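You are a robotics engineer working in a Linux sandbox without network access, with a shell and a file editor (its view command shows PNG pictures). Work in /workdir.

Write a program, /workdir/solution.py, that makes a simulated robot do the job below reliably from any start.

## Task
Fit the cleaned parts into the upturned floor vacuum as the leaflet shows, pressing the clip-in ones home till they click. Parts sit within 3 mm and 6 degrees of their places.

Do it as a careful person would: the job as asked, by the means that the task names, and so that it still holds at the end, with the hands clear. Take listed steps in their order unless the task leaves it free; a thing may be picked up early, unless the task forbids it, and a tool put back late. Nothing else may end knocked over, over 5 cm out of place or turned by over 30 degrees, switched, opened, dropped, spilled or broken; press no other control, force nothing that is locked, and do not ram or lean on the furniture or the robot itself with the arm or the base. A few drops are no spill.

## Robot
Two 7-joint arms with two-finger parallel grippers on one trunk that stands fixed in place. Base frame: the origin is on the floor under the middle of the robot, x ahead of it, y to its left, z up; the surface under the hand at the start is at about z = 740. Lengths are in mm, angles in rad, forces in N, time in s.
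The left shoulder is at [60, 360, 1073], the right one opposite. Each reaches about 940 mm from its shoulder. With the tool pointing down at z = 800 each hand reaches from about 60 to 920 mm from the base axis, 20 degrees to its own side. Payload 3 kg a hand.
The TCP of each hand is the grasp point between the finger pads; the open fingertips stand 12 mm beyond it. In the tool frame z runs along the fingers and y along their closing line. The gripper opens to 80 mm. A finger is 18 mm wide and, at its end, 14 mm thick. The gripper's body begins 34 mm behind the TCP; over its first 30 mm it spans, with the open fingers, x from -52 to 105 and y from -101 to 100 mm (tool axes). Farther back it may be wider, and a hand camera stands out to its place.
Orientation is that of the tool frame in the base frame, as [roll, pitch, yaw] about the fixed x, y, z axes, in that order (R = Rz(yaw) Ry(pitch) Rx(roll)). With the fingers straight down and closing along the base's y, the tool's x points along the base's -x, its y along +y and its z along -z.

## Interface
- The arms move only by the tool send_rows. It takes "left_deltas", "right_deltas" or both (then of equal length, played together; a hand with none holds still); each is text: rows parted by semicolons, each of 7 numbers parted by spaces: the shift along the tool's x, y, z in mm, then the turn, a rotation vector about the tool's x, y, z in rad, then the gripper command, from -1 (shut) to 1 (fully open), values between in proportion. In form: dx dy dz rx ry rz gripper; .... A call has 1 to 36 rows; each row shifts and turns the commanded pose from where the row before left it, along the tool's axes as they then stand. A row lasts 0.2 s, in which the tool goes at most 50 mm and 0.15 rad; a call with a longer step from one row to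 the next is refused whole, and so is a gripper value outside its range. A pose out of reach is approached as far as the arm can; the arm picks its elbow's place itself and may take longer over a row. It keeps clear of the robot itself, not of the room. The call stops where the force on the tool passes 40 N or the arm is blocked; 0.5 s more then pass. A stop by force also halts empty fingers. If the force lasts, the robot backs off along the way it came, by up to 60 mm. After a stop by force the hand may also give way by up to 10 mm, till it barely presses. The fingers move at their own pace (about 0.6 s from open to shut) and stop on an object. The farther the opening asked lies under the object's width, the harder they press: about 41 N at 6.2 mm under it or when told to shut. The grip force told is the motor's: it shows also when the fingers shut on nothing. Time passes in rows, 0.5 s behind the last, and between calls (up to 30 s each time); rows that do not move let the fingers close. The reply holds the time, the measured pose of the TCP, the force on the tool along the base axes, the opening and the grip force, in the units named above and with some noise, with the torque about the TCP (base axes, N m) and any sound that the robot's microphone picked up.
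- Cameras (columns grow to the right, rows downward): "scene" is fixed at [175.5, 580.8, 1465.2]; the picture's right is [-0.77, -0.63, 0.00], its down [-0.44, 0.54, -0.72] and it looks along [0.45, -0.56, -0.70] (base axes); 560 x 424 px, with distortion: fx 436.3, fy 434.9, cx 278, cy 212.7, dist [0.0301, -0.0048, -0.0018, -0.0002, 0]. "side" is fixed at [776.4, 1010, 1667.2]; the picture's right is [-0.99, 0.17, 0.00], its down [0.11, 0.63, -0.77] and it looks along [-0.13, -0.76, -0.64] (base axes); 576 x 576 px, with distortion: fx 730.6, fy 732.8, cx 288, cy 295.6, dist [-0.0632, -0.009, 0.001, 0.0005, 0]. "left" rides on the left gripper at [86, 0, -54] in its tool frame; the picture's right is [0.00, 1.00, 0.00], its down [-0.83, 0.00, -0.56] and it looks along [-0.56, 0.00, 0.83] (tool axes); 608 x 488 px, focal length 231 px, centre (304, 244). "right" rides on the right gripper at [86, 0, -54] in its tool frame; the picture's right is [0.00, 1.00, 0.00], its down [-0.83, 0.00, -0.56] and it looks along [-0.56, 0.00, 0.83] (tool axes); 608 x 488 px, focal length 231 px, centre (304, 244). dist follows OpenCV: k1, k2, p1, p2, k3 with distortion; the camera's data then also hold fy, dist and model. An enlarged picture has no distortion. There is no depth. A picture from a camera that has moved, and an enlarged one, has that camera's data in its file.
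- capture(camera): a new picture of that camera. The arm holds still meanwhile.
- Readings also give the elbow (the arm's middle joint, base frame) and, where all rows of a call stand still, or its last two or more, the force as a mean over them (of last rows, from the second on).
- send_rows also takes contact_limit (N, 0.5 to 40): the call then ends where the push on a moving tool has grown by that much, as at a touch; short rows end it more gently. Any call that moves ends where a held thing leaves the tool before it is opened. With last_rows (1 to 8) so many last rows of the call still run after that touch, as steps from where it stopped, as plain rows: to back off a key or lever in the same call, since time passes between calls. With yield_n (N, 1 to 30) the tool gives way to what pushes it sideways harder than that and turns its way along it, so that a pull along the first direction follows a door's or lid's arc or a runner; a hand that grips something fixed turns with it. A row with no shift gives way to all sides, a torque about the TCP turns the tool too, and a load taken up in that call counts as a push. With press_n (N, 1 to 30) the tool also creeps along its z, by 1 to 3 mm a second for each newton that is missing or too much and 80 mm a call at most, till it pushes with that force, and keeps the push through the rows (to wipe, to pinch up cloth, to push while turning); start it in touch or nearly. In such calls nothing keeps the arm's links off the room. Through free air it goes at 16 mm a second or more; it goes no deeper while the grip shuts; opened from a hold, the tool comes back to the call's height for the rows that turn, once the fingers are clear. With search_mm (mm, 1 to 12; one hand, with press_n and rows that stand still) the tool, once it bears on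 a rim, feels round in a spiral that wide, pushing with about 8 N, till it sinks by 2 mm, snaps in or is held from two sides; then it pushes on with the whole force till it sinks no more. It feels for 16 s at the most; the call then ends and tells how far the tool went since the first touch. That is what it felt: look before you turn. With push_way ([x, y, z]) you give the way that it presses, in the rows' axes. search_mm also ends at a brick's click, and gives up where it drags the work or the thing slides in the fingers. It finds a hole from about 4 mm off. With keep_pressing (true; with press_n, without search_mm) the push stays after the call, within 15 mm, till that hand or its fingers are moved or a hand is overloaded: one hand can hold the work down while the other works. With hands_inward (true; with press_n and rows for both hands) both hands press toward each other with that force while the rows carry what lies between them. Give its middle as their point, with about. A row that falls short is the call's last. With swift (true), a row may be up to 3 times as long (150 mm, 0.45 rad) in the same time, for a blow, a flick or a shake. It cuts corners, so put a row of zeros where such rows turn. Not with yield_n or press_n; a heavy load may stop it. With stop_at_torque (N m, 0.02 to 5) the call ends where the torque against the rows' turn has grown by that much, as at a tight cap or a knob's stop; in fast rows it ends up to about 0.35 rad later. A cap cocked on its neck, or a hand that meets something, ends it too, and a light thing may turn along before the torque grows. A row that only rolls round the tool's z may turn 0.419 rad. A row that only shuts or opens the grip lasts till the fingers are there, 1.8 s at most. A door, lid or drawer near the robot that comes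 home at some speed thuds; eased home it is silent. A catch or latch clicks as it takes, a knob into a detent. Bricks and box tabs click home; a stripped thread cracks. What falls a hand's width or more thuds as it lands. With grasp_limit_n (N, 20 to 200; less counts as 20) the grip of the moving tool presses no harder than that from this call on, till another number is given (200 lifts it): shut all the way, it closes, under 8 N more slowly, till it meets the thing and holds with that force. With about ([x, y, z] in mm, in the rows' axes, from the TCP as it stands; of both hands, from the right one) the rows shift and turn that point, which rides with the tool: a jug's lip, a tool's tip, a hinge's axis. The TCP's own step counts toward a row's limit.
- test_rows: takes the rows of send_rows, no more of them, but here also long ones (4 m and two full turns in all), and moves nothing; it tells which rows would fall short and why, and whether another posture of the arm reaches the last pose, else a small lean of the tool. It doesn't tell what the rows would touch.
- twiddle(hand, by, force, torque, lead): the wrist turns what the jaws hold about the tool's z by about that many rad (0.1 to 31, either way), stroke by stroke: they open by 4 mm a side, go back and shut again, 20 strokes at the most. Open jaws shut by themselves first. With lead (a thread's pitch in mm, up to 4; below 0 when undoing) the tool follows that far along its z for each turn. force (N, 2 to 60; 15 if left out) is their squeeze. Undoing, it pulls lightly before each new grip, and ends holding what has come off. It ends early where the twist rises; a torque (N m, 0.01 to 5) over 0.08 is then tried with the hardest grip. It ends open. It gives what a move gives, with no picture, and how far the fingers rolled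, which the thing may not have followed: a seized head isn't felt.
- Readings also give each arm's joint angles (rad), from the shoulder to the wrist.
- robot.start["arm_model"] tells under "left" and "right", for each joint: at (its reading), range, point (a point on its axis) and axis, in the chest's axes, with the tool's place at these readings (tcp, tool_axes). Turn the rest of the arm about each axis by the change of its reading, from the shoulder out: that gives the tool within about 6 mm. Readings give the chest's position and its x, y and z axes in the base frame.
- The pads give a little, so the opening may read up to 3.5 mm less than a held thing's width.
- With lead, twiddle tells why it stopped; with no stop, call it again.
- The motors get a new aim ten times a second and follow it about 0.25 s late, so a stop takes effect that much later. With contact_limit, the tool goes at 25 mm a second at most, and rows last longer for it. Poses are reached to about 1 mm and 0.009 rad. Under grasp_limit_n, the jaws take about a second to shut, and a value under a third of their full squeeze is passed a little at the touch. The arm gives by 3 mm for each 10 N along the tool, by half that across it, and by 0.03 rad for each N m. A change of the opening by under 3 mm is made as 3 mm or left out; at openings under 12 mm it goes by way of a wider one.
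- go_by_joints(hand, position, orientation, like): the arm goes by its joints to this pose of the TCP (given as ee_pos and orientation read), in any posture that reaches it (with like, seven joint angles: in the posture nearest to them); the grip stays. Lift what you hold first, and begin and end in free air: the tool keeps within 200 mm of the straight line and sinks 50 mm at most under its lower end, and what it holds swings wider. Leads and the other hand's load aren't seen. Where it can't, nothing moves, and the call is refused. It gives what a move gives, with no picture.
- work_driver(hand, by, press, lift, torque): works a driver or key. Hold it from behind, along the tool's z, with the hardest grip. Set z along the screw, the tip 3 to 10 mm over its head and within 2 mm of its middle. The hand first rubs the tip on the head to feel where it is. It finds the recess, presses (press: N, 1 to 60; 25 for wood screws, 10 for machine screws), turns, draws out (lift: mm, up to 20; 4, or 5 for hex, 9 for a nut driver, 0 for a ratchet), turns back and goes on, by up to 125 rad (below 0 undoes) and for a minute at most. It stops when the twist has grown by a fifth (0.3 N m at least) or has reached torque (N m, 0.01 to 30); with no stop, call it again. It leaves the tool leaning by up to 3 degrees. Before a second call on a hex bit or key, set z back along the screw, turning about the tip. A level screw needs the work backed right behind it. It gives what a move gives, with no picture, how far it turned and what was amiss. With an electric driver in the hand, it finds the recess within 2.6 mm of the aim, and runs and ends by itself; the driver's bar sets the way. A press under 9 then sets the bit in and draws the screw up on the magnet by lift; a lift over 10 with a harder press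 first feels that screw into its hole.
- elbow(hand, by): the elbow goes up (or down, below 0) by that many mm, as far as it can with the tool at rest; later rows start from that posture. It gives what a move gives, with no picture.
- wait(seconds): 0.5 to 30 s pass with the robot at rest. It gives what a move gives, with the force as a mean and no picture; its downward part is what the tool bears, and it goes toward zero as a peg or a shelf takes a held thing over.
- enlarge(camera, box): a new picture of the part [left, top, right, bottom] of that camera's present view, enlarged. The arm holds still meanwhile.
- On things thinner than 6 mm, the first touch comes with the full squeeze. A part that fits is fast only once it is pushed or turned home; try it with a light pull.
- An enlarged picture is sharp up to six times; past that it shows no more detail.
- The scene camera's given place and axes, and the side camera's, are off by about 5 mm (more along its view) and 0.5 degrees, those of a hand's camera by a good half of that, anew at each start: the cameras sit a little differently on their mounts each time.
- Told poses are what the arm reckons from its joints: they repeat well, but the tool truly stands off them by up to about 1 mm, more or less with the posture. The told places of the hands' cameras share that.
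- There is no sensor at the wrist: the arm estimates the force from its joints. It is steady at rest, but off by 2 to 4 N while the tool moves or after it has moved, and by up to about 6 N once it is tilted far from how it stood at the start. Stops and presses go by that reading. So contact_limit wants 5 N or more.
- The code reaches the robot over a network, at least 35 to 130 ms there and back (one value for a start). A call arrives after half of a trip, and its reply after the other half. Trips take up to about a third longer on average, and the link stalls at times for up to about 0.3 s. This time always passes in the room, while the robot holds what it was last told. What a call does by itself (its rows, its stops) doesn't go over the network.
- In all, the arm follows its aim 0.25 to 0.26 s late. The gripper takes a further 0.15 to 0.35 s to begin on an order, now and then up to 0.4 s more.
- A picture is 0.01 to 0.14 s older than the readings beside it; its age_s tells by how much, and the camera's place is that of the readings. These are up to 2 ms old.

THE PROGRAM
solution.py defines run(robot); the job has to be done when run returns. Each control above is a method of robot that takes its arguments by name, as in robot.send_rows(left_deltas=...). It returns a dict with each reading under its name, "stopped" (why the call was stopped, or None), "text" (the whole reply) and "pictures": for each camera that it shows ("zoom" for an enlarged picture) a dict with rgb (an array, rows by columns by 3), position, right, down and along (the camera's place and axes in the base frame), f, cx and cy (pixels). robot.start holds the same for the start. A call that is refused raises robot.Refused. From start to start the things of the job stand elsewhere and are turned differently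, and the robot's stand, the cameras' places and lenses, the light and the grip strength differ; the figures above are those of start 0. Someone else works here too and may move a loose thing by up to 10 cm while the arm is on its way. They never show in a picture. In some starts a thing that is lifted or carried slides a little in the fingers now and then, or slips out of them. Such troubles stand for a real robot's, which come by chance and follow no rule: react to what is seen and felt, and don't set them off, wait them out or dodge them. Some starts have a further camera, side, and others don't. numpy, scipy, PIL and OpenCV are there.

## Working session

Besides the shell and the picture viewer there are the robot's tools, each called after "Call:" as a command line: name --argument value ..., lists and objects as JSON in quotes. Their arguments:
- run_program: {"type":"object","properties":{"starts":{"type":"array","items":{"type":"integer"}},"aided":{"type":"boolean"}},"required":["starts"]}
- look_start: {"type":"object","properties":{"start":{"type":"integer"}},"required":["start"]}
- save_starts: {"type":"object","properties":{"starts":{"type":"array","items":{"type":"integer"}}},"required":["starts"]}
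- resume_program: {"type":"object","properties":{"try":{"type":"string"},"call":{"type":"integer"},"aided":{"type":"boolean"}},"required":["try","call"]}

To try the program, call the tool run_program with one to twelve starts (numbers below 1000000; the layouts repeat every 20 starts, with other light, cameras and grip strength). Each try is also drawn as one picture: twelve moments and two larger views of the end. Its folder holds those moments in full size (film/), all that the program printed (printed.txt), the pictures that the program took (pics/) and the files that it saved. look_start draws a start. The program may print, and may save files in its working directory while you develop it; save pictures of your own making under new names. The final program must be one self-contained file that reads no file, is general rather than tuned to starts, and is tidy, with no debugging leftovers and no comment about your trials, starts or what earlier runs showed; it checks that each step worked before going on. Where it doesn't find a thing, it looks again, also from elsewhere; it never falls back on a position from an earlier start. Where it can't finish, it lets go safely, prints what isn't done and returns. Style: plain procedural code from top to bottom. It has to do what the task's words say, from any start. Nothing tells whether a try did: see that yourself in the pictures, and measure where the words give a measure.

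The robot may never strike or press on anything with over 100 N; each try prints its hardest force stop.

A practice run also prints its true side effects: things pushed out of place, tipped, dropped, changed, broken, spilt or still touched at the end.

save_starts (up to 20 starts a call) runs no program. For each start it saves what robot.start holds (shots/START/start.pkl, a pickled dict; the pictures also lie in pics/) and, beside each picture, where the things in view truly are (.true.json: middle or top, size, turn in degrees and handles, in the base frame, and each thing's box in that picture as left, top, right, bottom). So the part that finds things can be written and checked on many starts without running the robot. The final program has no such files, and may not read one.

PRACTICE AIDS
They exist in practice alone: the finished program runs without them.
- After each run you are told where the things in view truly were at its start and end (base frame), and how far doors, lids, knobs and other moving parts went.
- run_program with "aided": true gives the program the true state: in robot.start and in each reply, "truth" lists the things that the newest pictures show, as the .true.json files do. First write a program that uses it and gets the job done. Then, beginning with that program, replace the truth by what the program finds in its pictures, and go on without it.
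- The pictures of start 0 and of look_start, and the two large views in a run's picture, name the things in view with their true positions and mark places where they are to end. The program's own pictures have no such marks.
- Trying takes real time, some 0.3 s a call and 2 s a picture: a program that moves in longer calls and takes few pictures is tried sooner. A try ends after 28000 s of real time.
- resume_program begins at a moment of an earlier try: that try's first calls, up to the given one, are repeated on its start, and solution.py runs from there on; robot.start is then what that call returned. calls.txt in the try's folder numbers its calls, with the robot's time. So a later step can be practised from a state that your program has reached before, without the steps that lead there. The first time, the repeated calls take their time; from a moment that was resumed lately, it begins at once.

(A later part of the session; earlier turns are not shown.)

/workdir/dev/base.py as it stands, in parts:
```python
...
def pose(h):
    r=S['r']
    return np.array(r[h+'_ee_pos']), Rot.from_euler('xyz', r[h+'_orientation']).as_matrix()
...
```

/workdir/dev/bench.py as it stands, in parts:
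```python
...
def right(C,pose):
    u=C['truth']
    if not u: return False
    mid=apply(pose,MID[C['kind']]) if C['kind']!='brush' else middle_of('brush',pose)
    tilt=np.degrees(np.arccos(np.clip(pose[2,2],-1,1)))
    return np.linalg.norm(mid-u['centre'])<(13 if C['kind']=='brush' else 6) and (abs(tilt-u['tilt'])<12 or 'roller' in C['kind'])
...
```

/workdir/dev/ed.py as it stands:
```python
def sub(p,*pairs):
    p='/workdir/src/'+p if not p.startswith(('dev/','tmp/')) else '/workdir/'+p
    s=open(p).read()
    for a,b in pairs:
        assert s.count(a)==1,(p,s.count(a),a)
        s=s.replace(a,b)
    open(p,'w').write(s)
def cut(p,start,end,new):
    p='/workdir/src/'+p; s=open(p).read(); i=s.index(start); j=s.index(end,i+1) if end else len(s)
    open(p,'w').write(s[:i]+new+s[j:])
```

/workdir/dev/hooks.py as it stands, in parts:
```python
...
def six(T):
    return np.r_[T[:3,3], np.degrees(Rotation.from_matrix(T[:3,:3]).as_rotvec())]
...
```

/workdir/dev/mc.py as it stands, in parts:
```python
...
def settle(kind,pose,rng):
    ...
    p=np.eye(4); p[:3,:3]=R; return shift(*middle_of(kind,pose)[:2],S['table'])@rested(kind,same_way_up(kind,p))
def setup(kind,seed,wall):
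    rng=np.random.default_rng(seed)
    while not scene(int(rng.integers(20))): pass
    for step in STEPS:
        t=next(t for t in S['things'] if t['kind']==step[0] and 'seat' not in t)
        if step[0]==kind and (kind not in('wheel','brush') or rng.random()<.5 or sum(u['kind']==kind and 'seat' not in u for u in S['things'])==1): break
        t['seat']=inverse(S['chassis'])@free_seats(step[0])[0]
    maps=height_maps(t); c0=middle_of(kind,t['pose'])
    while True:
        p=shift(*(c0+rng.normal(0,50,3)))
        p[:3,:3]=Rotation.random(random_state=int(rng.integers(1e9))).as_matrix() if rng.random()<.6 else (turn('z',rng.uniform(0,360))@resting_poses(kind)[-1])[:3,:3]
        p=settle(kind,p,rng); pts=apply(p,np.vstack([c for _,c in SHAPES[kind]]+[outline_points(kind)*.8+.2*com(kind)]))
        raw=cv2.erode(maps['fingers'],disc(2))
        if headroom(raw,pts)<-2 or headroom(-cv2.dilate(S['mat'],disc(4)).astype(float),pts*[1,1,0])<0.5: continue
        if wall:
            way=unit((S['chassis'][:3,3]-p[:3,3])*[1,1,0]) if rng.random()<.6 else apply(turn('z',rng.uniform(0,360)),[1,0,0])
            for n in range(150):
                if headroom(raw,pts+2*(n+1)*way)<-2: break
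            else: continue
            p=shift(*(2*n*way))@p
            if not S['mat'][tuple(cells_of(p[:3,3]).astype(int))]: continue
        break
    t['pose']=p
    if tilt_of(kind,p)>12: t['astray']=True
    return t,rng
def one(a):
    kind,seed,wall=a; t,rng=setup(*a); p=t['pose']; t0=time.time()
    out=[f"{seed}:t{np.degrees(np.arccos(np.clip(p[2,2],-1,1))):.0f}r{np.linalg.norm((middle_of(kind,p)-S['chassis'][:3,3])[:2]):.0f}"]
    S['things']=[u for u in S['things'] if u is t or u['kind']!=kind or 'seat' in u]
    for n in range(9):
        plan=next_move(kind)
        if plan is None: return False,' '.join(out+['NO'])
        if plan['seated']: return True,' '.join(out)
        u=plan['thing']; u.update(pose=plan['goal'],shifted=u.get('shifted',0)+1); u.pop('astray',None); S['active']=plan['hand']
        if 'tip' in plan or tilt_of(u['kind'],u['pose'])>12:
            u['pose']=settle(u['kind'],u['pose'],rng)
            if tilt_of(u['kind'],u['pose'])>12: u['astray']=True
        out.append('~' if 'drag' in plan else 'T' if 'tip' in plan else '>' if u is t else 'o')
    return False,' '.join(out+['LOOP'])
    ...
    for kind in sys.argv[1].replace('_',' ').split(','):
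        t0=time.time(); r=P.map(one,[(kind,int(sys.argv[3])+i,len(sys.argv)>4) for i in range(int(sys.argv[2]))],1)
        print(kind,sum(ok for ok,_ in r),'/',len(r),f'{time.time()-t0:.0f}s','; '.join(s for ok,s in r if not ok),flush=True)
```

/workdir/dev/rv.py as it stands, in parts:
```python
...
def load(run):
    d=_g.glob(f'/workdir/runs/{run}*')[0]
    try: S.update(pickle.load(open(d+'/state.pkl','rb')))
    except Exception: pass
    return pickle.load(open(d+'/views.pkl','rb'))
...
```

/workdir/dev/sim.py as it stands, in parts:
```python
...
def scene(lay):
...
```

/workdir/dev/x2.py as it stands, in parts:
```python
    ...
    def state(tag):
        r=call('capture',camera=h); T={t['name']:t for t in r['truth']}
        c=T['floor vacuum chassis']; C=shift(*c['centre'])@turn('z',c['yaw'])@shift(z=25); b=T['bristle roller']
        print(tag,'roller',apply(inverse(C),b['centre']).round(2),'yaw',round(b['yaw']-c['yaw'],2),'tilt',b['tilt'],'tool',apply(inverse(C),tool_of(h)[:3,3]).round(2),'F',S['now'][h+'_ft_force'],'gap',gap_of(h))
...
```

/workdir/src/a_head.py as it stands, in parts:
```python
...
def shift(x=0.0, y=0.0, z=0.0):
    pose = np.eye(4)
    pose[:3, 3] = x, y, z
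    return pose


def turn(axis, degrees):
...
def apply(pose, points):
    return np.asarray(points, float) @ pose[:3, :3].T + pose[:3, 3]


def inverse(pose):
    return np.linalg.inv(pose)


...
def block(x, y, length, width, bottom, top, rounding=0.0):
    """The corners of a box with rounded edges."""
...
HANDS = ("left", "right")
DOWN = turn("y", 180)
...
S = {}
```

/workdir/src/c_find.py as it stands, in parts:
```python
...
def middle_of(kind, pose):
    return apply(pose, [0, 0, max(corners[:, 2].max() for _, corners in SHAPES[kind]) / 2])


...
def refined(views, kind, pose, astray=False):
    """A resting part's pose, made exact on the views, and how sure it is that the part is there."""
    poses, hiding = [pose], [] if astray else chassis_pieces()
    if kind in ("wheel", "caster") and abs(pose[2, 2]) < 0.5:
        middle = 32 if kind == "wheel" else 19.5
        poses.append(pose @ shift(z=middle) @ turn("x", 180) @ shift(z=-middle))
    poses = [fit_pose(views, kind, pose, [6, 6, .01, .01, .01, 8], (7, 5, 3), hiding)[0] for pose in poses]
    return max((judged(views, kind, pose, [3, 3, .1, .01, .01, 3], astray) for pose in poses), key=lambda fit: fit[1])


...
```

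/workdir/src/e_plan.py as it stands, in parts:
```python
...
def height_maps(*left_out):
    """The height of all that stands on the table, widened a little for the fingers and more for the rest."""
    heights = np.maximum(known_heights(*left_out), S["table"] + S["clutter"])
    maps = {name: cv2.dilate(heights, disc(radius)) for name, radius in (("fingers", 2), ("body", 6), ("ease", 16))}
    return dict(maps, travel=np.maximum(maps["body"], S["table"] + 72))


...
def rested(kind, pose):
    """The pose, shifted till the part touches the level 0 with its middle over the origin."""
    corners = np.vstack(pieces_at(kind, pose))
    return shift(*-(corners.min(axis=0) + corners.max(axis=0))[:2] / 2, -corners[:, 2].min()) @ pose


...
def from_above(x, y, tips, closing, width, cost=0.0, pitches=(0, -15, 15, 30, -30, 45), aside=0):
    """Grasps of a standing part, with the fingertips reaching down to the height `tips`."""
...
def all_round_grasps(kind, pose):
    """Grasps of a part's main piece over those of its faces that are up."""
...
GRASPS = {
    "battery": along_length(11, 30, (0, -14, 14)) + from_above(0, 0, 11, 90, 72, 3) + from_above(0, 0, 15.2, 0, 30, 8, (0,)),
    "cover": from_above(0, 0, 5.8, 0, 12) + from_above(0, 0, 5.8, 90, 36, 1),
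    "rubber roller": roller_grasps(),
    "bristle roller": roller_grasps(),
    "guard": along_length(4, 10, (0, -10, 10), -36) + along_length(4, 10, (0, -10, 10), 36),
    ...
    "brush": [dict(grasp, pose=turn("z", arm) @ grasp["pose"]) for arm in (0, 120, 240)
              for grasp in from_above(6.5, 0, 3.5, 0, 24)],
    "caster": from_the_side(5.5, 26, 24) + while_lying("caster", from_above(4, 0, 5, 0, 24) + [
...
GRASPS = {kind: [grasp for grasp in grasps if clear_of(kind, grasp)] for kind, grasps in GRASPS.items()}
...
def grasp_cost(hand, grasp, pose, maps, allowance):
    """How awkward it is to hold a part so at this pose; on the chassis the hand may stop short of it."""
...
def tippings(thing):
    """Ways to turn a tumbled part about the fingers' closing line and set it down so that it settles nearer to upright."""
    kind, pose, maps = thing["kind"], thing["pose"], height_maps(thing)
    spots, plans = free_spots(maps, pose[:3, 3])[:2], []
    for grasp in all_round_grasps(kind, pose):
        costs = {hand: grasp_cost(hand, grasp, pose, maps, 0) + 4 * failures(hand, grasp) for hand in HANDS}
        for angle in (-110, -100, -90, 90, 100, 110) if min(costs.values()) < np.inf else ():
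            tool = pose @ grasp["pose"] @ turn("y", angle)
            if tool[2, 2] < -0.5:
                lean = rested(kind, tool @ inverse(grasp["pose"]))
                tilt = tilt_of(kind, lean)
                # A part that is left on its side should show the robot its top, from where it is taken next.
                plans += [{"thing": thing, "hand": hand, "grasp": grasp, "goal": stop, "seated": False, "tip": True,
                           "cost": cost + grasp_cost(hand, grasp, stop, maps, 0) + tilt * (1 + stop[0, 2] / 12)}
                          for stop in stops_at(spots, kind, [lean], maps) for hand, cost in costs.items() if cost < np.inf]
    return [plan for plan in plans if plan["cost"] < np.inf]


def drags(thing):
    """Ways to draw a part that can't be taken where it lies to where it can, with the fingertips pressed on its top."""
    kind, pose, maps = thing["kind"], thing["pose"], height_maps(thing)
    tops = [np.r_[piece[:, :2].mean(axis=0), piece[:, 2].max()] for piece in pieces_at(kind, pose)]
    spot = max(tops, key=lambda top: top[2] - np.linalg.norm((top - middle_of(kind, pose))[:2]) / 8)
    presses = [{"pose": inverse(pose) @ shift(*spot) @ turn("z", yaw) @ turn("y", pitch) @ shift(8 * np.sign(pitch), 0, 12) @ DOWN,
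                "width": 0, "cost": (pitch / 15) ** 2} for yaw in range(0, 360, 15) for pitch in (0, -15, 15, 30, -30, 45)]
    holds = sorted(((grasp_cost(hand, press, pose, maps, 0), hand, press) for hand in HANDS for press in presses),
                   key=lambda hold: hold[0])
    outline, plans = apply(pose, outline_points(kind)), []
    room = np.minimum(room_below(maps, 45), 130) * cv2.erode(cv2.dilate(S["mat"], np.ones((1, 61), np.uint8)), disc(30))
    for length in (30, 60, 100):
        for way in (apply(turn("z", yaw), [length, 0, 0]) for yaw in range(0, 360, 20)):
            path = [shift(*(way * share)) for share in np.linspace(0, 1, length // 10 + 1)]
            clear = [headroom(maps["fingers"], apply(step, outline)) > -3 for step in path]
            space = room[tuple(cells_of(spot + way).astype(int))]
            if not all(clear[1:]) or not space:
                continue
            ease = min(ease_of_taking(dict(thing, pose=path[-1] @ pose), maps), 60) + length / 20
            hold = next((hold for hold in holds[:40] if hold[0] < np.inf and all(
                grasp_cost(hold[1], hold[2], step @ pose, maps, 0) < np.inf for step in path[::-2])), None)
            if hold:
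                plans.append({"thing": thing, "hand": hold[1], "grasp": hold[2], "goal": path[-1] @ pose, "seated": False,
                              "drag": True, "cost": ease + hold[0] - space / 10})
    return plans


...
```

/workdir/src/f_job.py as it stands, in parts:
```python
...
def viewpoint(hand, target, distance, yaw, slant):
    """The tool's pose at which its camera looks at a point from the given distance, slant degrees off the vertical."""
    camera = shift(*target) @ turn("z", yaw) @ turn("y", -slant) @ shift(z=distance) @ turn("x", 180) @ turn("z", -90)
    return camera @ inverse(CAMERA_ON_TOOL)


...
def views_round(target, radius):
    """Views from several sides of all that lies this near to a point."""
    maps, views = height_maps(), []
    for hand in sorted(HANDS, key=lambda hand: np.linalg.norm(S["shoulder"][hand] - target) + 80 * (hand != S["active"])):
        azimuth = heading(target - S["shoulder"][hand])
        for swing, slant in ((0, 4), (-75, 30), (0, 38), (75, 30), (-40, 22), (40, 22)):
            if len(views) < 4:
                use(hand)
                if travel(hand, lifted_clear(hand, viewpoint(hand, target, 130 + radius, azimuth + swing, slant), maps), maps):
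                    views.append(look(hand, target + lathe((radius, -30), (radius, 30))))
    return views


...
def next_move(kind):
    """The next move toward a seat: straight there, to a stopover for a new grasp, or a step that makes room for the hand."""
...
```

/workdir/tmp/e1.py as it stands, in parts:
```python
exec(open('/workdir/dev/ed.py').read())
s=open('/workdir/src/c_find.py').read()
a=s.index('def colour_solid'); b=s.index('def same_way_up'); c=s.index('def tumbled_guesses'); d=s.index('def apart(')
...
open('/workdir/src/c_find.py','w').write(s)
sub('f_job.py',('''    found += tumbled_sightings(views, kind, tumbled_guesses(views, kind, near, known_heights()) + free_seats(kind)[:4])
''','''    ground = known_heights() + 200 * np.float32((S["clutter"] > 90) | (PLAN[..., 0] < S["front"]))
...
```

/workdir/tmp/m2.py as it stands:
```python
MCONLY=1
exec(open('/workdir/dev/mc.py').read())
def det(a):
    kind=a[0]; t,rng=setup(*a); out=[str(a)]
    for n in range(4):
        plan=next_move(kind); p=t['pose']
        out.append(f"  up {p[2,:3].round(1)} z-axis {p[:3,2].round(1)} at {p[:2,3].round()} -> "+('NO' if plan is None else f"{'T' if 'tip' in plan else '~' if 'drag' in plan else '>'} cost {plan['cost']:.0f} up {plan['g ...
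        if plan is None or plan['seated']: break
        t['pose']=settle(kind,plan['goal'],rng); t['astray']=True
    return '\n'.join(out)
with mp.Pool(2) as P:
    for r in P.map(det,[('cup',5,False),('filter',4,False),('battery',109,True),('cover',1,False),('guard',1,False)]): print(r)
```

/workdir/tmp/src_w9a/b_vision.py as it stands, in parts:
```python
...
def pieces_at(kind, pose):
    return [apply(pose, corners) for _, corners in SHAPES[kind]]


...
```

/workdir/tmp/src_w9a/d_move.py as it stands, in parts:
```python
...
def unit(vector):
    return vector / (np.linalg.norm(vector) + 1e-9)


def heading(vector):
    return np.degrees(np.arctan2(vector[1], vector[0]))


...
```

```bash
cd /workdir; cat > tmp/m3.py <<'E'
MCONLY=1
exec(open('/workdir/dev/mc.py').read())
scene(0); S['things']=[]; S['clutter']=S['clutter']*0; S['chassis']=shift(900,600,798); maps=height_maps()
for kind,side in (('filter',turn('y',90)),('cup',turn('y',90)),('battery',turn('y',90)),('brush',turn('y',90)),('cover',turn('y',90))):
  for xy in ((400,-360),(570,-300),(600,0),(720,-300)):
    row=[]
    for yaw in range(0,360,30):
        p=shift(*xy,S['table'])@turn('z',yaw)@rested(kind,side)
        G=[g for g in all_round_grasps(kind,p) if g['pose'][2,2]<-.5]
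        row.append(min([grasp_cost(h,g,p,maps,0) for g in G for h in HANDS],default=99))
    print(kind,xy,' '.join('-' if c==np.inf else f'{c:.0f}' for c in row))
E
OMP_NUM_THREADS=1 python3 tmp/m3.py
```

```text
filter (400, -360) 2 2 2 2 3 3 3 - 3 2 2 2
filter (570, -300) 2 2 2 2 2 4 3 - 3 2 2 2
filter (600, 0) 3 2 2 2 2 2 5 2 2 2 2 2
filter (720, -300) 12 5 2 2 2 4 - - 2 2 2 4
cup (400, -360) 2 2 2 2 3 2 2 - 3 2 2 2
cup (570, -300) 2 2 2 2 2 3 2 - 2 2 2 2
cup (600, 0) 3 2 2 2 2 2 4 2 2 2 2 2
cup (720, -300) 5 5 2 2 2 4 - 12 2 2 2 3
battery (400, -360) 2 2 2 2 3 3 2 - 3 2 2 2
battery (570, -300) 2 2 2 2 2 4 3 - 3 2 2 2
battery (600, 0) 3 2 2 2 2 2 4 2 2 2 2 2
battery (720, -300) - 5 2 2 2 4 - - 2 2 2 4
brush (400, -360) 99 99 99 99 99 99 99 99 99 99 99 99
brush (570, -300) 99 99 99 99 99 99 99 99 99 99 99 99
brush (600, 0) 99 99 99 99 99 99 99 99 99 99 99 99
brush (720, -300) 99 99 99 99 99 99 99 99 99 99 99 99
cover (400, -360) 2 2 2 2 3 2 2 - 3 2 2 2
cover (570, -300) 2 2 2 2 2 3 3 - 3 2 2 2
cover (600, 0) 3 2 2 2 2 2 4 2 2 2 2 2
cover (720, -300) - 5 2 2 2 4 - - 2 2 2 3
```

```bash
cd /workdir; cat > tmp/e.py <<'E'
exec(open('/workdir/dev/ed.py').read())
sub('e_plan.py',('''should show the robot its top, from where it is taken next.''','''is righted most easily if its top points away from the robot.'''),('tilt * (1 + stop[0, 2] / 12)','tilt * (1 - stop[0, 2] / 12)'))
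E
python3 tmp/e.py; (OMP_NUM_THREADS=1 python3 dev/mc.py brush,wheel,battery,cup,filter 16 0; OMP_NUM_THREADS=1 python3 dev/mc.py brush,battery,cup,filter 10 100 wall) > tmp/mc.txt 2>&1; cat tmp/mc.txt
```

```text
brush 14 / 16 27s 6:t180r234 T NO; 13:t180r316 ~ ~ ~ T NO
wheel 16 / 16 62s 
battery 16 / 16 26s 
cup 16 / 16 24s 
filter 16 / 16 21s 
brush 10 / 10 5s 
battery 9 / 10 56s 107:t90r393 T T T T T T T T T LOOP
cup 10 / 10 17s 
filter 10 / 10 18s 
```

```bash
cd /workdir; cat > tmp/m3.py <<'E'
MCONLY=1
exec(open('/workdir/dev/mc.py').read())
scene(0); S['things']=[]; S['clutter']=S['clutter']*0; S['chassis']=shift(900,600,798); maps=height_maps(); rng=np.random.default_rng(0)
for t in (-75,-100,-112,75):
  side=settle('brush',turn('y',t),rng); side=turn('z',-heading(side[:3,2]))@rested('brush',side); print(t,'tilt',np.degrees(np.arccos(side[2,2])).round(),side[2,:3].round(2))
  for xy in ((450,-300),(650,-300)):
    for name in ('regular','round'):
        row=[]
        for yaw in range(0,360,30):
            p=shift(*xy,S['table'])@turn('z',yaw)@side
            G=GRASPS['brush'] if name=='regular' else all_round_grasps('brush',p)
            row.append(min([grasp_cost(h,g,p,maps,2*(name=='regular')) for g in G for h in HANDS],default=99))
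        print('  ',xy,name,' '.join('-' if c==np.inf else f'{c:.0f}' for c in row))
E
OMP_NUM_THREADS=1 python3 tmp/m3.py; sed -i "s/\[('cup',5,False).*\]): print/[('brush',6,False),('brush',13,False),('battery',107,True)]): print/; s/range(4)/range(5)/" tmp/m2.py;  OMP_NUM_THREADS=1 python3 tmp/m2.py
```

```text
-75 tilt 0.0 [-0.  0.  1.]
   (450, -300) regular 0 1 1 1 1 1 1 0 0 0 0 0
   (450, -300) round 4 4 4 4 4 4 4 4 4 4 4 4
   (650, -300) regular 0 0 0 0 0 0 0 0 0 0 0 0
   (650, -300) round 4 4 4 4 4 4 4 4 4 4 4 4
-100 tilt 180.0 [-0. -0. -1.]
   (450, -300) regular - - - - - - - - - - - -
   (450, -300) round 4 3 3 3 3 3 3 3 4 4 3 4
   (650, -300) regular - - - - - - - - - - - -
   (650, -300) round 3 3 3 3 3 3 3 3 4 4 4 4
-112 tilt 180.0 [ 0. -0. -1.]
   (450, -300) regular - - - - - - - - - - - -
   (450, -300) round 3 3 3 3 3 3 4 3 4 4 4 3
   (650, -300) regular - - - - - - - - - - - -
   (650, -300) round 3 3 3 3 3 3 4 4 4 4 3 3
75 tilt 0.0 [-0.  0.  1.]
   (450, -300) regular 0 1 1 1 1 1 1 0 0 0 0 0
   (450, -300) round 4 4 4 4 4 4 4 4 4 4 4 4
   (650, -300) regular 0 0 0 0 0 0 0 0 0 0 0 0
   (650, -300) round 4 4 4 4 4 4 4 4 4 4 4 4
('brush', 6, False)
  up [ 0.  0. -1.] z-axis [-0.  0. -1.] at [ 553. -286.] -> T cost 99 up [ 0. -1. -0.] w 24
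  up [-0.5 -0.9  0.1] z-axis [0.4 0.9 0.1] at [ 592. -308.] -> NO
('brush', 13, False)
  up [ 0. -0. -1.] z-axis [-0. -0. -1.] at [ 882. -225.] -> ~ cost 55 up [ 0. -0. -1.] w 0
  up [ 0. -0. -1.] z-axis [-0. -0. -1.] at [ 810. -285.] -> ~ cost 49 up [ 0. -0. -1.] w 0
  up [ 0. -0. -1.] z-axis [-0. -0. -1.] at [ 786. -270.] -> ~ cost 48 up [ 0. -0. -1.] w 0
  up [ 0. -0. -1.] z-axis [-0. -0. -1.] at [ 762. -255.] -> T cost 99 up [ 0. -1.  0.] w 24
  up [-0.5 -0.9 -0. ] z-axis [ 1.   0.2 -0. ] at [622. 309.] -> NO
('battery', 107, True)
  up [ 1. -0.  0.] z-axis [ 0.9 -0.5  0. ] at [ 517. -270.] -> T cost 88 up [-0. -1.  0.] w 21
  up [-0. -1.  0.] z-axis [1. 0. 0.] at [ 678. -166.] -> T cost 88 up [ 1. -0.  0.] w 21
  up [ 1. -0.  0.] z-axis [0.9 0.5 0. ] at [ 679. -171.] -> T cost 88 up [0. 1. 0.] w 21
  up [0. 1. 0.] z-axis [0.9 0.5 0. ] at [ 679. -171.] -> T cost 87 up [ 1. -0.  0.] w 21
  up [ 1. -0.  0.] z-axis [1. 0. 0.] at [ 678. -166.] -> T cost 88 up [0. 1. 0.] w 21
```

```bash
cd /workdir; cat > tmp/e.py <<'E'
exec(open('/workdir/dev/ed.py').read())
sub('e_plan.py',('''is righted most easily if its top points away from the robot.''','''is righted most easily if its top points to the robot's left or right.'''),('tilt * (1 - stop[0, 2] / 12)','tilt * (1 + abs(stop[0, 2]) / 12)'),
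('from_above(6.5, 0, 3.5, 0, 24)]','from_above(6.5, 0, 3.5, 0, 24, 0, (0, -15, 15, 30, -30, 45, -48))]'))
E
python3 tmp/e.py; (OMP_NUM_THREADS=1 python3 dev/mc.py brush 30 0;  OMP_NUM_THREADS=1 python3 dev/mc.py wheel,battery,cup,filter 12 20; OMP_NUM_THREADS=1 python3 dev/mc.py brush,battery 10 100 wall) > tmp/mc.txt 2>&1; cat tmp/mc.txt
```

```text
brush 29 / 30 63s 7:t180r417 T NO
wheel 12 / 12 67s 
battery 10 / 12 62s 25:t180r201 ~ ~ ~ ~ T T T T T LOOP; 28:t90r422 T T T T T T T T T LOOP
cup 12 / 12 23s 
filter 12 / 12 21s 
brush 10 / 10 8s 
battery 10 / 10 26s 
```

```bash
cd /workdir; cat > tmp/e.py <<'E'
exec(open('/workdir/dev/ed.py').read())
sub('c_find.py',('''    if kind in ("wheel", "caster") and abs(pose[2, 2]) < 0.5:
        middle''','''    if kind in ("wheel", "caster") and abs(pose[2, 2]) < 0.5 and not astray:
        middle'''))
E
python3 tmp/e.py; OMP_NUM_THREADS=1 timeout 400 python3 dev/sim.py 0 2 6 10 18 3 7 2>&1 | cut -c1-200; python3 dev/build.py
```

```text
0 whee>15[232] whee>23[326] whee>13[236] (27s)
2 whee~-6[402] whee>26[264] whee>13[338] cast>12[307] (31s)
6 whee>27[246] whee>14[238] whee>34[186] whee>13[302] (24s)
10 whee>15[162] whee>24[342] whee>13[350] cast>18[245] (36s)
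18 whee>23[344] whee>13[366] whee>26[260] whee>13[346] brus~-8[502] (34s)
3 whee>24[338] whee>14[326] whee>27[366] whee>14[326] cast>24[302] (52s)
7 whee>14[220] whee>24[427] whee>13[316] cast>12[201] (48s)
1955 lines
```

Call:
run_program --starts '[190,191,192,193,194,195,196]'

```text
start 190: the program ran to its end; ended at 1209 s after 798 calls; force stops 0; side effects: none; picture: runs/036_start190/film.png
truly, at the start (base frame, mm): floor vacuum chassis middle [489.0, -10.0, 773.0], turned -90.0 degrees; bristle roller middle [337.0, 341.0, 754.0], turned -37.0 degrees; rubber roller middle [443.0, 238.0, 754.0], turned -94.0 degrees; battery pack middle [661.0, -89.0, 750.0], turned 84.0 degrees; dust cup middle [364.0, -235.0, 762.0], turned -71.0 degrees; pleated filter middle [307.0, -118.0, 757.0], turned 130.0 degrees; brush guard middle [538.0, 261.0, 746.0], turned -83.0 degrees; wheel unit middle [681.0, 357.0, 755.0], turned 110.0 degrees; wheel unit middle [648.0, 228.0, 755.0], turned -173.0 degrees; battery cover middle [567.0, -301.0, 747.0], turned -93.0 degrees; ball caster middle [342.0, -388.0, 752.0], turned 33.0 degrees; corner brush middle [571.0, -199.0, 748.0], turned 5.0 degrees; corner brush middle [659.0, -316.0, 748.0], turned -106.0 degrees; dust cup lid middle [455.0, -234.0, 746.0], turned -87.0 degrees; caster stand middle [449.0, -355.0, 749.0], turned -90.0 degrees; red label bottle middle [529.0, -500.0, 800.0], turned -90.0 degrees
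truly, at the end (base frame, mm): floor vacuum chassis middle [490.0, -10.0, 773.0], turned -90.0 degrees; bristle roller middle [483.0, -9.0, 785.0], turned -90.0 degrees; rubber roller middle [515.0, -9.0, 785.0], turned -90.0 degrees; battery pack middle [426.0, -10.0, 784.0], turned -90.0 degrees; dust cup middle [575.0, -10.0, 784.0], turned -91.0 degrees; brush guard middle [498.0, -10.0, 801.0], turned -90.0 degrees; wheel unit middle [498.0, -114.0, 794.0], turned -90.0 degrees; wheel unit middle [499.0, 94.0, 794.0], turned 90.0 degrees; battery cover middle [426.0, -9.0, 802.0], turned -91.0 degrees; ball caster middle [377.0, -9.0, 803.0], turned -176.0 degrees; corner brush middle [419.0, -87.0, 806.0], turned 30.0 degrees; corner brush middle [420.0, 77.0, 806.0], turned 29.0 degrees; dust cup lid middle [575.0, -10.0, 809.0], turned -91.0 degrees; green label bottle middle [444.0, -580.0, 800.0], turned -90.0 degrees; trigger head middle [427.0, -495.0, 772.0], turned 0.0 degrees
All parts are fitted.
calls 798 t 1208 real 1145 MB 558 surveys 1 {'=====': 20, 'pick failed': 1, 'felt': 1, 'NOT HOME': 1, 'again': 2}

start 191: the program ran to its end; ended at 1019 s after 680 calls; force stops 1, the hardest at 40 N; side effects: none; picture: runs/036_start191/film.png
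truly, at the start (base frame, mm): floor vacuum chassis middle [477.0, 59.0, 773.0], turned 89.0 degrees; bristle roller middle [313.0, 331.0, 754.0], turned 75.0 degrees; rubber roller middle [287.0, 107.0, 754.0], turned 88.0 degrees; battery pack middle [286.0, -178.0, 750.0], turned 60.0 degrees; dust cup middle [370.0, -203.0, 762.0], turned -93.0 degrees; pleated filter middle [346.0, -327.0, 757.0], turned -121.0 degrees; brush guard middle [520.0, 343.0, 746.0], turned -84.0 degrees; wheel unit middle [408.0, 374.0, 755.0], turned 23.0 degrees; wheel unit middle [661.0, 355.0, 755.0], turned -153.0 degrees; battery cover middle [549.0, -285.0, 747.0], turned -110.0 degrees; ball caster middle [681.0, -342.0, 752.0], turned 2.0 degrees; corner brush middle [609.0, -164.0, 748.0], turned -62.0 degrees; corner brush middle [687.0, -274.0, 748.0], turned -3.0 degrees; dust cup lid middle [499.0, -153.0, 746.0], turned -91.0 degrees; leaflet middle [788.0, 65.0, 873.0], turned -89.0 degrees; red label bottle middle [529.0, -450.0, 800.0], turned -90.0 degrees
truly, at the end (base frame, mm): floor vacuum chassis middle [477.0, 59.0, 773.0], turned 89.0 degrees; bristle roller middle [486.0, 60.0, 785.0], turned 89.0 degrees; rubber roller middle [453.0, 60.0, 785.0], turned 89.0 degrees; battery pack middle [542.0, 58.0, 784.0], turned 89.0 degrees; dust cup middle [392.0, 60.0, 784.0], turned 89.0 degrees; pleated filter middle [392.0, 95.0, 783.0], turned 90.0 degrees; brush guard middle [469.0, 59.0, 801.0], turned -91.0 degrees; wheel unit middle [471.0, 163.0, 794.0], turned 89.0 degrees; wheel unit middle [468.0, -45.0, 794.0], turned -91.0 degrees; battery cover middle [541.0, 58.0, 802.0], turned -91.0 degrees; ball caster middle [590.0, 57.0, 803.0], turned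 -46.0 degrees; corner brush middle [564.0, 136.0, 806.0], turned -31.0 degrees; corner brush middle [561.0, -28.0, 806.0], turned -31.0 degrees; dust cup lid middle [392.0, 60.0, 809.0], turned 89.0 degrees; green label bottle middle [444.0, -530.0, 800.0], turned -90.0 degrees
All parts are fitted.
calls 680 t 1018 real 1027 MB 323 surveys 1 {'=====': 17, 'felt': 1, 'SLID': 1, 'passed its limit': 1}

start 192: the program ran to its end; ended at 1063 s after 692 calls; force stops 0; side effects: none; picture: runs/036_start192/film.png
truly, at the start (base frame, mm): floor vacuum chassis middle [489.0, 40.0, 773.0], turned -90.0 degrees; bristle roller middle [309.0, 17.0, 754.0], turned -100.0 degrees; rubber roller middle [525.0, 275.0, 754.0], turned -33.0 degrees; battery pack middle [536.0, -152.0, 750.0], turned -94.0 degrees; dust cup middle [343.0, -187.0, 762.0], turned -126.0 degrees; pleated filter middle [460.0, -377.0, 757.0], turned 175.0 degrees; brush guard middle [494.0, 424.0, 746.0], turned -175.0 degrees; wheel unit middle [351.0, 293.0, 755.0], turned -37.0 degrees; wheel unit middle [668.0, 314.0, 755.0], turned 154.0 degrees; battery cover middle [531.0, -294.0, 747.0], turned -87.0 degrees; ball caster middle [359.0, -310.0, 752.0], turned 29.0 degrees; corner brush middle [618.0, -172.0, 748.0], turned -60.0 degrees; corner brush middle [657.0, -303.0, 748.0], turned -45.0 degrees; dust cup lid middle [451.0, -189.0, 746.0], turned -99.0 degrees; red label bottle middle [529.0, -450.0, 800.0], turned -90.0 degrees; caster stand middle [449.0, -305.0, 749.0], turned -90.0 degrees
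truly, at the end (base frame, mm): floor vacuum chassis middle [489.0, 40.0, 773.0], turned -90.0 degrees; bristle roller middle [481.0, 40.0, 785.0], turned -90.0 degrees; rubber roller middle [514.0, 39.0, 785.0], turned -90.0 degrees; battery pack middle [425.0, 40.0, 784.0], turned -89.0 degrees; dust cup middle [574.0, 40.0, 784.0], turned -90.0 degrees; pleated filter middle [574.0, 4.0, 783.0], turned 90.0 degrees; brush guard middle [497.0, 40.0, 801.0], turned 90.0 degrees; wheel unit middle [497.0, 144.0, 794.0], turned -90.0 degrees; wheel unit middle [497.0, -64.0, 794.0], turned -90.0 degrees; battery cover middle [425.0, 40.0, 802.0], turned -90.0 degrees; ball caster middle [376.0, 40.0, 803.0], turned 149.0 degrees; corner brush middle [411.0, -50.0, 806.0], turned -90.0 degrees; corner brush middle [411.0, 114.0, 806.0], turned -90.0 degrees; dust cup lid middle [574.0, 40.0, 809.0], turned -90.0 degrees; green label bottle middle [444.0, -530.0, 800.0], turned -90.0 degrees
All parts are fitted.
calls 692 t 1063 real 1047 MB 323 surveys 1 {'=====': 20, 'felt': 1, 'SLID': 1, 'DRAG': 1, '] out of reach': 2}

start 193: the program ran to its end; ended at 579 s after 392 calls; force stops 0; side effects: none; picture: runs/036_start193/film.png
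truly, at the start (base frame, mm): floor vacuum chassis middle [539.0, 90.0, 773.0], turned -90.0 degrees; bristle roller middle [367.0, 241.0, 754.0], turned -89.0 degrees; rubber roller middle [463.0, 401.0, 754.0], turned -92.0 degrees; battery pack middle [787.0, -246.0, 750.0], turned 14.0 degrees; dust cup middle [416.0, -124.0, 762.0], turned -75.0 degrees; pleated filter middle [392.0, -260.0, 757.0], turned -34.0 degrees; brush guard middle [580.0, 420.0, 746.0], turned -93.0 degrees; wheel unit middle [384.0, 379.0, 755.0], turned -71.0 degrees; wheel unit middle [600.0, 263.0, 755.0], turned -61.0 degrees; battery cover middle [597.0, -146.0, 747.0], turned -95.0 degrees; ball caster middle [335.0, -165.0, 752.0], turned 20.0 degrees; corner brush middle [681.0, -155.0, 748.0], turned -167.0 degrees; corner brush middle [632.0, -277.0, 748.0], turned 36.0 degrees; dust cup lid middle [507.0, -149.0, 746.0], turned -86.0 degrees; caster stand middle [499.0, -255.0, 749.0], turned -90.0 degrees; red label bottle middle [579.0, -400.0, 800.0], turned -90.0 degrees
truly, at the end (base frame, mm): floor vacuum chassis middle [539.0, 90.0, 773.0], turned -90.0 degrees; bristle roller middle [367.0, 241.0, 754.0], turned -89.0 degrees; rubber roller middle [463.0, 401.0, 754.0], turned -92.0 degrees; battery pack middle [880.0, -239.0, 751.0], turned 13.0 degrees; dust cup middle [416.0, -124.0, 762.0], turned -75.0 degrees; pleated filter middle [392.0, -260.0, 757.0], turned -34.0 degrees; brush guard middle [580.0, 420.0, 746.0], turned -93.0 degrees; wheel unit middle [384.0, 379.0, 755.0], turned -71.0 degrees; wheel unit middle [600.0, 263.0, 755.0], turned -61.0 degrees; battery cover middle [597.0, -146.0, 747.0], turned -95.0 degrees; ball caster middle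 [335.0, -165.0, 752.0], turned 20.0 degrees; corner brush middle [681.0, -155.0, 748.0], turned -167.0 degrees; corner brush middle [632.0, -277.0, 748.0], turned 36.0 degrees; dust cup lid middle [507.0, -149.0, 746.0], turned -86.0 degrees
Not fitted: battery, cover, rubber roller, bristle roller, guard, cup, filter, lid, wheel, wheel, caster, brush, brush
calls 392 t 578 real 720 MB 668 surveys 4 {'=====': 1, 'pick failed': 1, 'NO PLAN': 4, 'again': 5}

start 194: the program ran to its end; ended at 1039 s after 689 calls; force stops 1, the hardest at 40 N; side effects: none; picture: runs/036_start194/film.png
truly, at the start (base frame, mm): floor vacuum chassis middle [511.0, 19.0, 773.0], turned -88.0 degrees; bristle roller middle [382.0, 268.0, 754.0], turned -125.0 degrees; rubber roller middle [676.0, 289.0, 754.0], turned 177.0 degrees; battery pack middle [342.0, -284.0, 750.0], turned -154.0 degrees; dust cup middle [308.0, -100.0, 762.0], turned -101.0 degrees; pleated filter middle [475.0, -429.0, 757.0], turned -57.0 degrees; brush guard middle [523.0, 270.0, 746.0], turned -98.0 degrees; wheel unit middle [730.0, 373.0, 755.0], turned 45.0 degrees; wheel unit middle [629.0, 220.0, 755.0], turned 88.0 degrees; battery cover middle [529.0, -335.0, 747.0], turned -90.0 degrees; ball caster middle [536.0, -408.0, 752.0], turned 107.0 degrees; corner brush middle [625.0, -210.0, 748.0], turned -140.0 degrees; corner brush middle [710.0, -337.0, 748.0], turned 94.0 degrees; dust cup lid middle [453.0, -201.0, 746.0], turned -104.0 degrees; red label bottle middle [529.0, -500.0, 800.0], turned -90.0 degrees; caster stand middle [449.0, -355.0, 749.0], turned -90.0 degrees
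truly, at the end (base frame, mm): floor vacuum chassis middle [511.0, 19.0, 773.0], turned -88.0 degrees; bristle roller middle [503.0, 20.0, 785.0], turned 92.0 degrees; rubber roller middle [535.0, 20.0, 785.0], turned -88.0 degrees; battery pack middle [447.0, 17.0, 784.0], turned -88.0 degrees; dust cup middle [596.0, 23.0, 784.0], turned -88.0 degrees; pleated filter middle [597.0, -13.0, 783.0], turned 92.0 degrees; brush guard middle [519.0, 20.0, 801.0], turned -88.0 degrees; wheel unit middle [515.0, 124.0, 794.0], turned -88.0 degrees; wheel unit middle [523.0, -84.0, 794.0], turned -88.0 degrees; battery cover middle [447.0, 17.0, 802.0], turned -87.0 degrees; ball caster middle [398.0, 15.0, 803.0], turned 166.0 degrees; corner brush middle [436.0, -74.0, 806.0], turned -88.0 degrees; corner brush middle [422.0, 102.0, 806.0], turned 153.0 degrees; dust cup lid middle [596.0, 23.0, 809.0], turned -88.0 degrees; green label bottle middle [444.0, -580.0, 800.0], turned -90.0 degrees; trigger head middle [427.0, -495.0, 772.0], turned 0.0 degrees
All parts are fitted.
calls 689 t 1039 real 1039 MB 324 surveys 1 {'=====': 18, 'felt': 1, 'SLID': 1, 'DRAG': 1, '] out of reach': 2, 'passed its limit': 1}

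start 195: the program ran to its end; ended at 1013 s after 660 calls; force stops 2, the hardest at 40 N; side effects: none; picture: runs/036_start195/film.png
truly, at the start (base frame, mm): floor vacuum chassis middle [477.0, -51.0, 773.0], turned -91.0 degrees; bristle roller middle [294.0, 26.0, 754.0], turned -83.0 degrees; rubber roller middle [441.0, 244.0, 754.0], turned -95.0 degrees; battery pack middle [521.0, -282.0, 750.0], turned -86.0 degrees; dust cup middle [347.0, -434.0, 762.0], turned -105.0 degrees; pleated filter middle [344.0, -259.0, 757.0], turned -68.0 degrees; brush guard middle [550.0, 246.0, 746.0], turned -77.0 degrees; wheel unit middle [656.0, 125.0, 755.0], turned 0.0 degrees; wheel unit middle [348.0, 172.0, 755.0], turned 53.0 degrees; battery cover middle [517.0, -403.0, 747.0], turned -98.0 degrees; ball caster middle [299.0, -183.0, 752.0], turned 56.0 degrees; corner brush middle [620.0, -251.0, 748.0], turned -65.0 degrees; corner brush middle [766.0, -367.0, 748.0], turned -17.0 degrees; dust cup lid middle [428.0, -276.0, 746.0], turned -95.0 degrees; caster stand middle [449.0, -405.0, 749.0], turned -90.0 degrees; red label bottle middle [529.0, -550.0, 800.0], turned -90.0 degrees
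truly, at the end (base frame, mm): floor vacuum chassis middle [477.0, -51.0, 773.0], turned -91.0 degrees; bristle roller middle [469.0, -50.0, 785.0], turned -90.0 degrees; rubber roller middle [501.0, -50.0, 785.0], turned -91.0 degrees; battery pack middle [413.0, -49.0, 784.0], turned -90.0 degrees; dust cup middle [562.0, -51.0, 784.0], turned -91.0 degrees; pleated filter middle [562.0, -87.0, 783.0], turned 89.0 degrees; brush guard middle [485.0, -51.0, 801.0], turned -91.0 degrees; wheel unit middle [484.0, -155.0, 794.0], turned -91.0 degrees; wheel unit middle [486.0, 53.0, 794.0], turned -91.0 degrees; battery cover middle [413.0, -50.0, 802.0], turned -91.0 degrees; ball caster middle [364.0, -50.0, 803.0], turned -155.0 degrees; corner brush middle [400.0, 24.0, 806.0], turned -91.0 degrees; corner brush middle [405.0, -128.0, 806.0], turned 29.0 degrees; dust cup lid middle [562.0, -51.0, 809.0], turned -90.0 degrees; green label bottle middle [444.0, -630.0, 800.0], turned -90.0 degrees; trigger head middle [427.0, -545.0, 772.0], turned 0.0 degrees
All parts are fitted.
calls 660 t 1013 real 1020 MB 324 surveys 1 {'=====': 17, 'felt': 2, 'again': 1, 'passed its limit': 2}

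start 196: the program ran to its end; ended at 983 s after 652 calls; force stops 0; side effects: none; picture: runs/036_start196/film.png
truly, at the start (base frame, mm): floor vacuum chassis middle [535.0, 63.0, 773.0], turned -8.0 degrees; bristle roller middle [442.0, 309.0, 754.0], turned 89.0 degrees; rubber roller middle [532.0, 314.0, 754.0], turned -77.0 degrees; battery pack middle [682.0, -167.0, 750.0], turned -158.0 degrees; dust cup middle [469.0, -176.0, 762.0], turned -89.0 degrees; pleated filter middle [400.0, -294.0, 757.0], turned 90.0 degrees; brush guard middle [632.0, 336.0, 746.0], turned -91.0 degrees; wheel unit middle [713.0, 321.0, 770.0], turned -8.0 degrees; wheel unit middle [878.0, 300.0, 755.0], turned -43.0 degrees; battery cover middle [611.0, -313.0, 747.0], turned 89.0 degrees; ball caster middle [718.0, -262.0, 752.0], turned -165.0 degrees; corner brush middle [379.0, -213.0, 748.0], turned 112.0 degrees; corner brush middle [794.0, -345.0, 748.0], turned -25.0 degrees; dust cup lid middle [595.0, -169.0, 746.0], turned -83.0 degrees; trigger head middle [527.0, -445.0, 772.0], turned 0.0 degrees; caster stand middle [549.0, -305.0, 749.0], turned -90.0 degrees
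truly, at the end (base frame, mm): floor vacuum chassis middle [535.0, 63.0, 773.0], turned -8.0 degrees; bristle roller middle [535.0, 55.0, 785.0], turned 172.0 degrees; rubber roller middle [539.0, 86.0, 785.0], turned -7.0 degrees; dust cup middle [547.0, 147.0, 784.0], turned -8.0 degrees; pleated filter middle [582.0, 144.0, 783.0], turned 172.0 degrees; brush guard middle [536.0, 71.0, 801.0], turned 172.0 degrees; wheel unit middle [640.0, 57.0, 794.0], turned -8.0 degrees; wheel unit middle [433.0, 85.0, 794.0], turned -8.0 degrees; battery cover middle [527.0, 0.0, 802.0], turned 173.0 degrees; ball caster middle [520.0, -49.0, 803.0], turned -77.0 degrees; corner brush middle [441.0, 4.0, 806.0], turned 112.0 degrees; corner brush middle [615.0, -26.0, 806.0], turned -7.0 degrees; dust cup lid middle [547.0, 147.0, 809.0], turned -8.0 degrees
All parts are fitted.
calls 652 t 983 real 978 MB 322 surveys 1 {'=====': 16, 'felt': 1}
```

```bash
cd /workdir; grep -v -E "test_rows|ELBOW|by: 200|'by': 200" runs/036_start193/log.txt | cut -c1-210 | head -50; grep -E "=====|pick failed|NOT HOME|again|felt" runs/036_start190/log.txt | cut -c1-150 | grep -B1 -A2 -E "failed|NOT"
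```

```text
[43 t49] chassis found 0.89 [(np.float32(-0.209), 0.61), (np.float32(-0.097), 0.23)]
[57 t71] calibrated right 10 [-0.2,-2.2,5.2,0.1,0,-0.2,0.7,4.3,-4.8,-0.2,0,0.0] 0.96 [539.2,90.4,798.2,0.1,-0.1,-90.1]
[72 t99] calibrated left 10 [-0.3,0.4,-0.5,0,0,0.1,-0.7,0.7,-3.4,0.1,0,0.1] 0.89 [539.6,90.6,797.7,0.1,0,-89.9]
[72 t99] leaflet 748.94 -168.11 249.96 1.5
[72 t99] survey [539.2,90.4,798.2,0.1,-0.1,-90.1] cover:0.84@597,-145 wheel:0.79@375,408 filter:0.75@392,-259 battery:0.74@787,-246 cup:0.72@416,-123 bristle roller:0.67@367,242 rubber roller:0.59@464,402 caste
[77 t136] ===== battery right [0,0,23,0,0,90.0] [475.2,90.4,773.6] True 6.46  
[81 t144] last look battery [-0.1,0.4,0.0] 0.03 0.93
[85 t150]     {'contact_limit': 8} stopped in row 2 (right hand): TOUCH {} p [789,-245.4,772.7] F [0.6,-1.4,1.8] gap 80.0
[86 t151]     {'contact_limit': 8} stopped in row 2 (right hand): TOUCH {} p [789.2,-244.8,771.8] F [0.1,-0.7,1.0] gap 80.0
[86 t151] pick failed 80.0
[104 t175] near battery [786.8,-245.2,780.2]
[104 t175] again battery 4 [(0.8, False), (0.65, True), (0.64, True)] at [880, -238, 751] tilt 0
[104 t175] NO PLAN battery
[144 t230] chassis found 0.93 [(np.float32(-0.23), 0.82), (np.float32(-0.098), 0.34)]
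[144 t230] leaflet 748.98 -168.16 248.01 1.5
[144 t230] leaflet 748.98 -168.16 248.01 1.5
[144 t230] survey [539.1,90.5,798.3,0,0,-90.1] cover:0.80@597,-145 filter:0.80@392,-259 wheel:0.80@375,408 cup:0.78@416,-123 lid:0.72@507,-149 wheel:0.59@585,290 battery:0.57@881,-239 caster:0.57@318,-169 brist
[144 t230] NO PLAN battery
[182 t300] chassis found 0.94 [(np.float32(-0.226), 0.78), (np.float32(-0.089), 0.33)]
[182 t300] leaflet 749.46 -168.11 249.96 1.5
[231 t343] near battery [880.6,-238.8,780.2]
[246 t368] near battery [539.3,90.6,780.2]
[246 t368] again battery 4 [(0.0, True), (0.0, True), (0.0, True)] at [363, 252, 775] tilt 0
[265 t399] near battery [786.8,-245.2,780.2]
[265 t399] again battery 4 [(0.81, False), (0.65, True), (0.65, True)] at [881, -238, 751] tilt 0
[265 t399] leaflet 749.46 -168.11 249.96 1.5
[265 t399] survey [539.3,90.6,798.5,0,0,-90.1] cover:0.86@597,-145 lid:0.80@507,-149 wheel:0.78@375,408 filter:0.74@392,-259 cup:0.74@416,-123 bristle roller:0.65@367,242 rubber roller:0.57@464,402 caster:0.56@
[265 t399] NO PLAN battery
[304 t455] chassis found 0.94 [(np.float32(-0.227), 0.82), (np.float32(-0.091), 0.37)]
[304 t455] leaflet 748.41 -176.78 241.38 2.0
[355 t503] near battery [880.7,-238.9,780.2]
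[370 t529] near battery [539.1,90.5,780.2]
[370 t529] again battery 4 [(0.0, True), (0.0, True), (0.0, True)] at [366, 249, 776] tilt 0
[389 t560] near battery [786.8,-245.2,780.2]
[389 t560] again battery 4 [(0.84, False), (0.66, True), (0.66, True)] at [880, -238, 751] tilt 0
[389 t560] leaflet 748.41 -176.78 241.38 2.0
[389 t560] survey [539.1,90.5,798.4,0,0,-90.1] cover:0.84@597,-145 wheel:0.80@375,408 filter:0.74@392,-259 bristle roller:0.70@367,241 cup:0.68@416,-123 caster:0.60@318,-170 wheel:0.57@585,290 rubber roller:0.5
[389 t560] NO PLAN battery
[392 t578] real seconds 719.64
[141 t224] ===== rubber roller right [45,0,21.5,0,0,0.0] [512.4,-8.6,770.3] True 3.81  
[186 t286] NOT HOME rubber roller
[201 t306] again rubber roller 4 [(0.53, True), (0.53, True), (0.52, True)] at [512, -9, 793] tilt 24
[203 t306] ===== rubber roller right [69.5,-5.2,27,0,-34.3,176.7] [422,198,739.2] False 40.89  
--
[699 t1063] ===== brush right [6.5,0,15.5,0,0,0.0] [411.5,74.4,797.2] True 0.69  
[710 t1080] pick failed 0.0
[727 t1103] again brush 4 [(0.79, False), (0.61, True), (0.61, True)] at [610, -287, 747] tilt 0
[729 t1103] ===== brush right [-3.3,-5.6,15.5,0,0,60.0] [411.5,74.4,797.2] True 0.88  
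```

```bash
cd /workdir; cat > tmp/e.py <<'E'
exec(open('/workdir/dev/ed.py').read())
sub('f_job.py',('''        azimuth = heading(target - S["shoulder"][hand])
        for swing, slant in ((0, 4), (-75''','''        way = (target - S["shoulder"][hand]) * [1, 1, 0]
        azimuth, aim = heading(way), target - unit(way) * max(0, np.linalg.norm(way) - 700)
        for swing, slant in ((0, 4), (-75'''),('viewpoint(hand, target, 130 + radius','viewpoint(hand, aim, 130 + radius'))
sub('dev/mc.py',("def setup(kind,seed,wall):","def setup(kind,seed,wall):\n    moved=wall=='moved'; wall=wall=='wall'"),
("        p=settle(kind,p,rng); pts","""        p=settle(kind,p,rng) if not moved else shift(*(c0*[1,1,0]+apply(turn('z',rng.uniform(0,360) if rng.random()<.6 else rng.uniform(-50,50)),[rng.uniform(70,100),0,0])))@turn('z',rng.normal(0,10))@shift(*-c0*[1,1,0])@t['pose']
        tries+=1
        if tries>100: p=t['pose']; break
        pts"""),("    maps=height_maps(t); c0","    tries=0; maps=height_maps(t); c0"),
("len(sys.argv)>4)","(sys.argv+[''])[4])"),
("""r{np.linalg.norm((middle_of(kind,p)-S['chassis'][:3,3])[:2]):.0f}""","""r{np.linalg.norm((middle_of(kind,p)-S['chassis'][:3,3])[:2]):.0f}@{p[0,3]:.0f},{p[1,3]:.0f}"""))
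E
python3 tmp/e.py; OMP_NUM_THREADS=1 timeout 570 python3 dev/mc.py battery,cover,rubber_roller,bristle_roller,guard,cup,filter,lid,brush 50 0 moved
```

```text
battery 50 / 50 21s 
cover 50 / 50 3s 
rubber roller 50 / 50 10s 
bristle roller 50 / 50 16s 
guard 50 / 50 11s 
cup 50 / 50 3s 
filter 50 / 50 4s 
lid 50 / 50 6s 
brush 41 / 50 27s 1:t0r428@831,-187 NO; 7:t0r446@940,-134 NO; 13:t0r437@944,-329 NO; 15:t0r496@960,-190 NO; 18:t0r391@971,-245 NO; 29:t0r467@944,-164 NO; 32:t0r404@964,-270 NO; 37:t0r483@822,-175 NO; 45:t0r437@939,-123 NO
```

```bash
cd /workdir; cat > tmp/e.py <<'E'
exec(open('/workdir/dev/ed.py').read())
cut('e_plan.py','def drags(','    holds = sorted(','''def presses_on(spot, pose):
    """The closed fingertips set on a spot of a part, upright and leaning to all sides."""
    leans = [np.eye(4)] + [turn("z", way) @ turn("y", lean) @ turn("z", -way) for way in range(0, 360, 45) for lean in (15, 30, 45)]
    presses = []
    for tool in (turn("z", yaw) @ lean @ DOWN for yaw in range(0, 360, 15) for lean in leans):
        tips = apply(tool, block(0, 0, 16, 26, 12, 12))
        lowest = tips[tips[:, 2] < tips[:, 2].min() + 0.1].mean(axis=0)
        presses.append({"pose": inverse(pose) @ shift(*(spot - lowest)) @ tool, "width": 0, "cost": 30 * (1 + tool[2, 2])})
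    return presses


def drags(thing):
    """Ways to draw a part that can't be taken where it lies to where it can, with the fingertips pressed on its top."""
    kind, pose, maps = thing["kind"], thing["pose"], height_maps(thing)
    tops = [np.r_[piece[:, :2].mean(axis=0), piece[:, 2].max()] for piece in pieces_at(kind, pose)]
    spot = max(tops, key=lambda top: top[2] - np.linalg.norm((top - middle_of(kind, pose))[:2]) / 8)
    presses = presses_on(spot, pose)
''')
E
python3 tmp/e.py; cat > tmp/m4.py <<'E'
MCONLY=1
exec(open('/workdir/dev/mc.py').read())
S.update(pickle.load(open('/workdir/runs/036_start193/state.pkl','rb'))); S['failed']=[]
t=next(t for t in S['things'] if t['kind']=='battery'); rng=np.random.default_rng(0)
for n in range(4):
    t0=time.time(); p=next_move('battery'); print(p and (p['hand'],'drag' in p,p['seated'],round(p['cost']),six(t['pose']@p['grasp']['pose']@DOWN).round(),p['goal'][:3,3].round()),round(time.time()-t0))
    if not p or p['seated']: break
    p['thing']['pose']=p['goal']
for s in (1,37,7,29,45): print(one(('brush',s,'moved')))
for s in (107,113,115): print(one(('caster',s,'wall')))
E
OMP_NUM_THREADS=1 timeout 570 python3 tmp/m4.py
```

```text
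None 5
(False, '1:t0r428@831,-187 NO')
(False, '37:t0r483@822,-175 NO')
(False, '7:t0r446@940,-134 NO')
(False, '29:t0r467@944,-164 NO')
(False, '45:t0r437@939,-123 NO')
(False, '107:t128r149@481,-12 NO')
(False, '113:t128r463@834,-137 NO')
(False, '115:t128r149@427,-94 NO')
```

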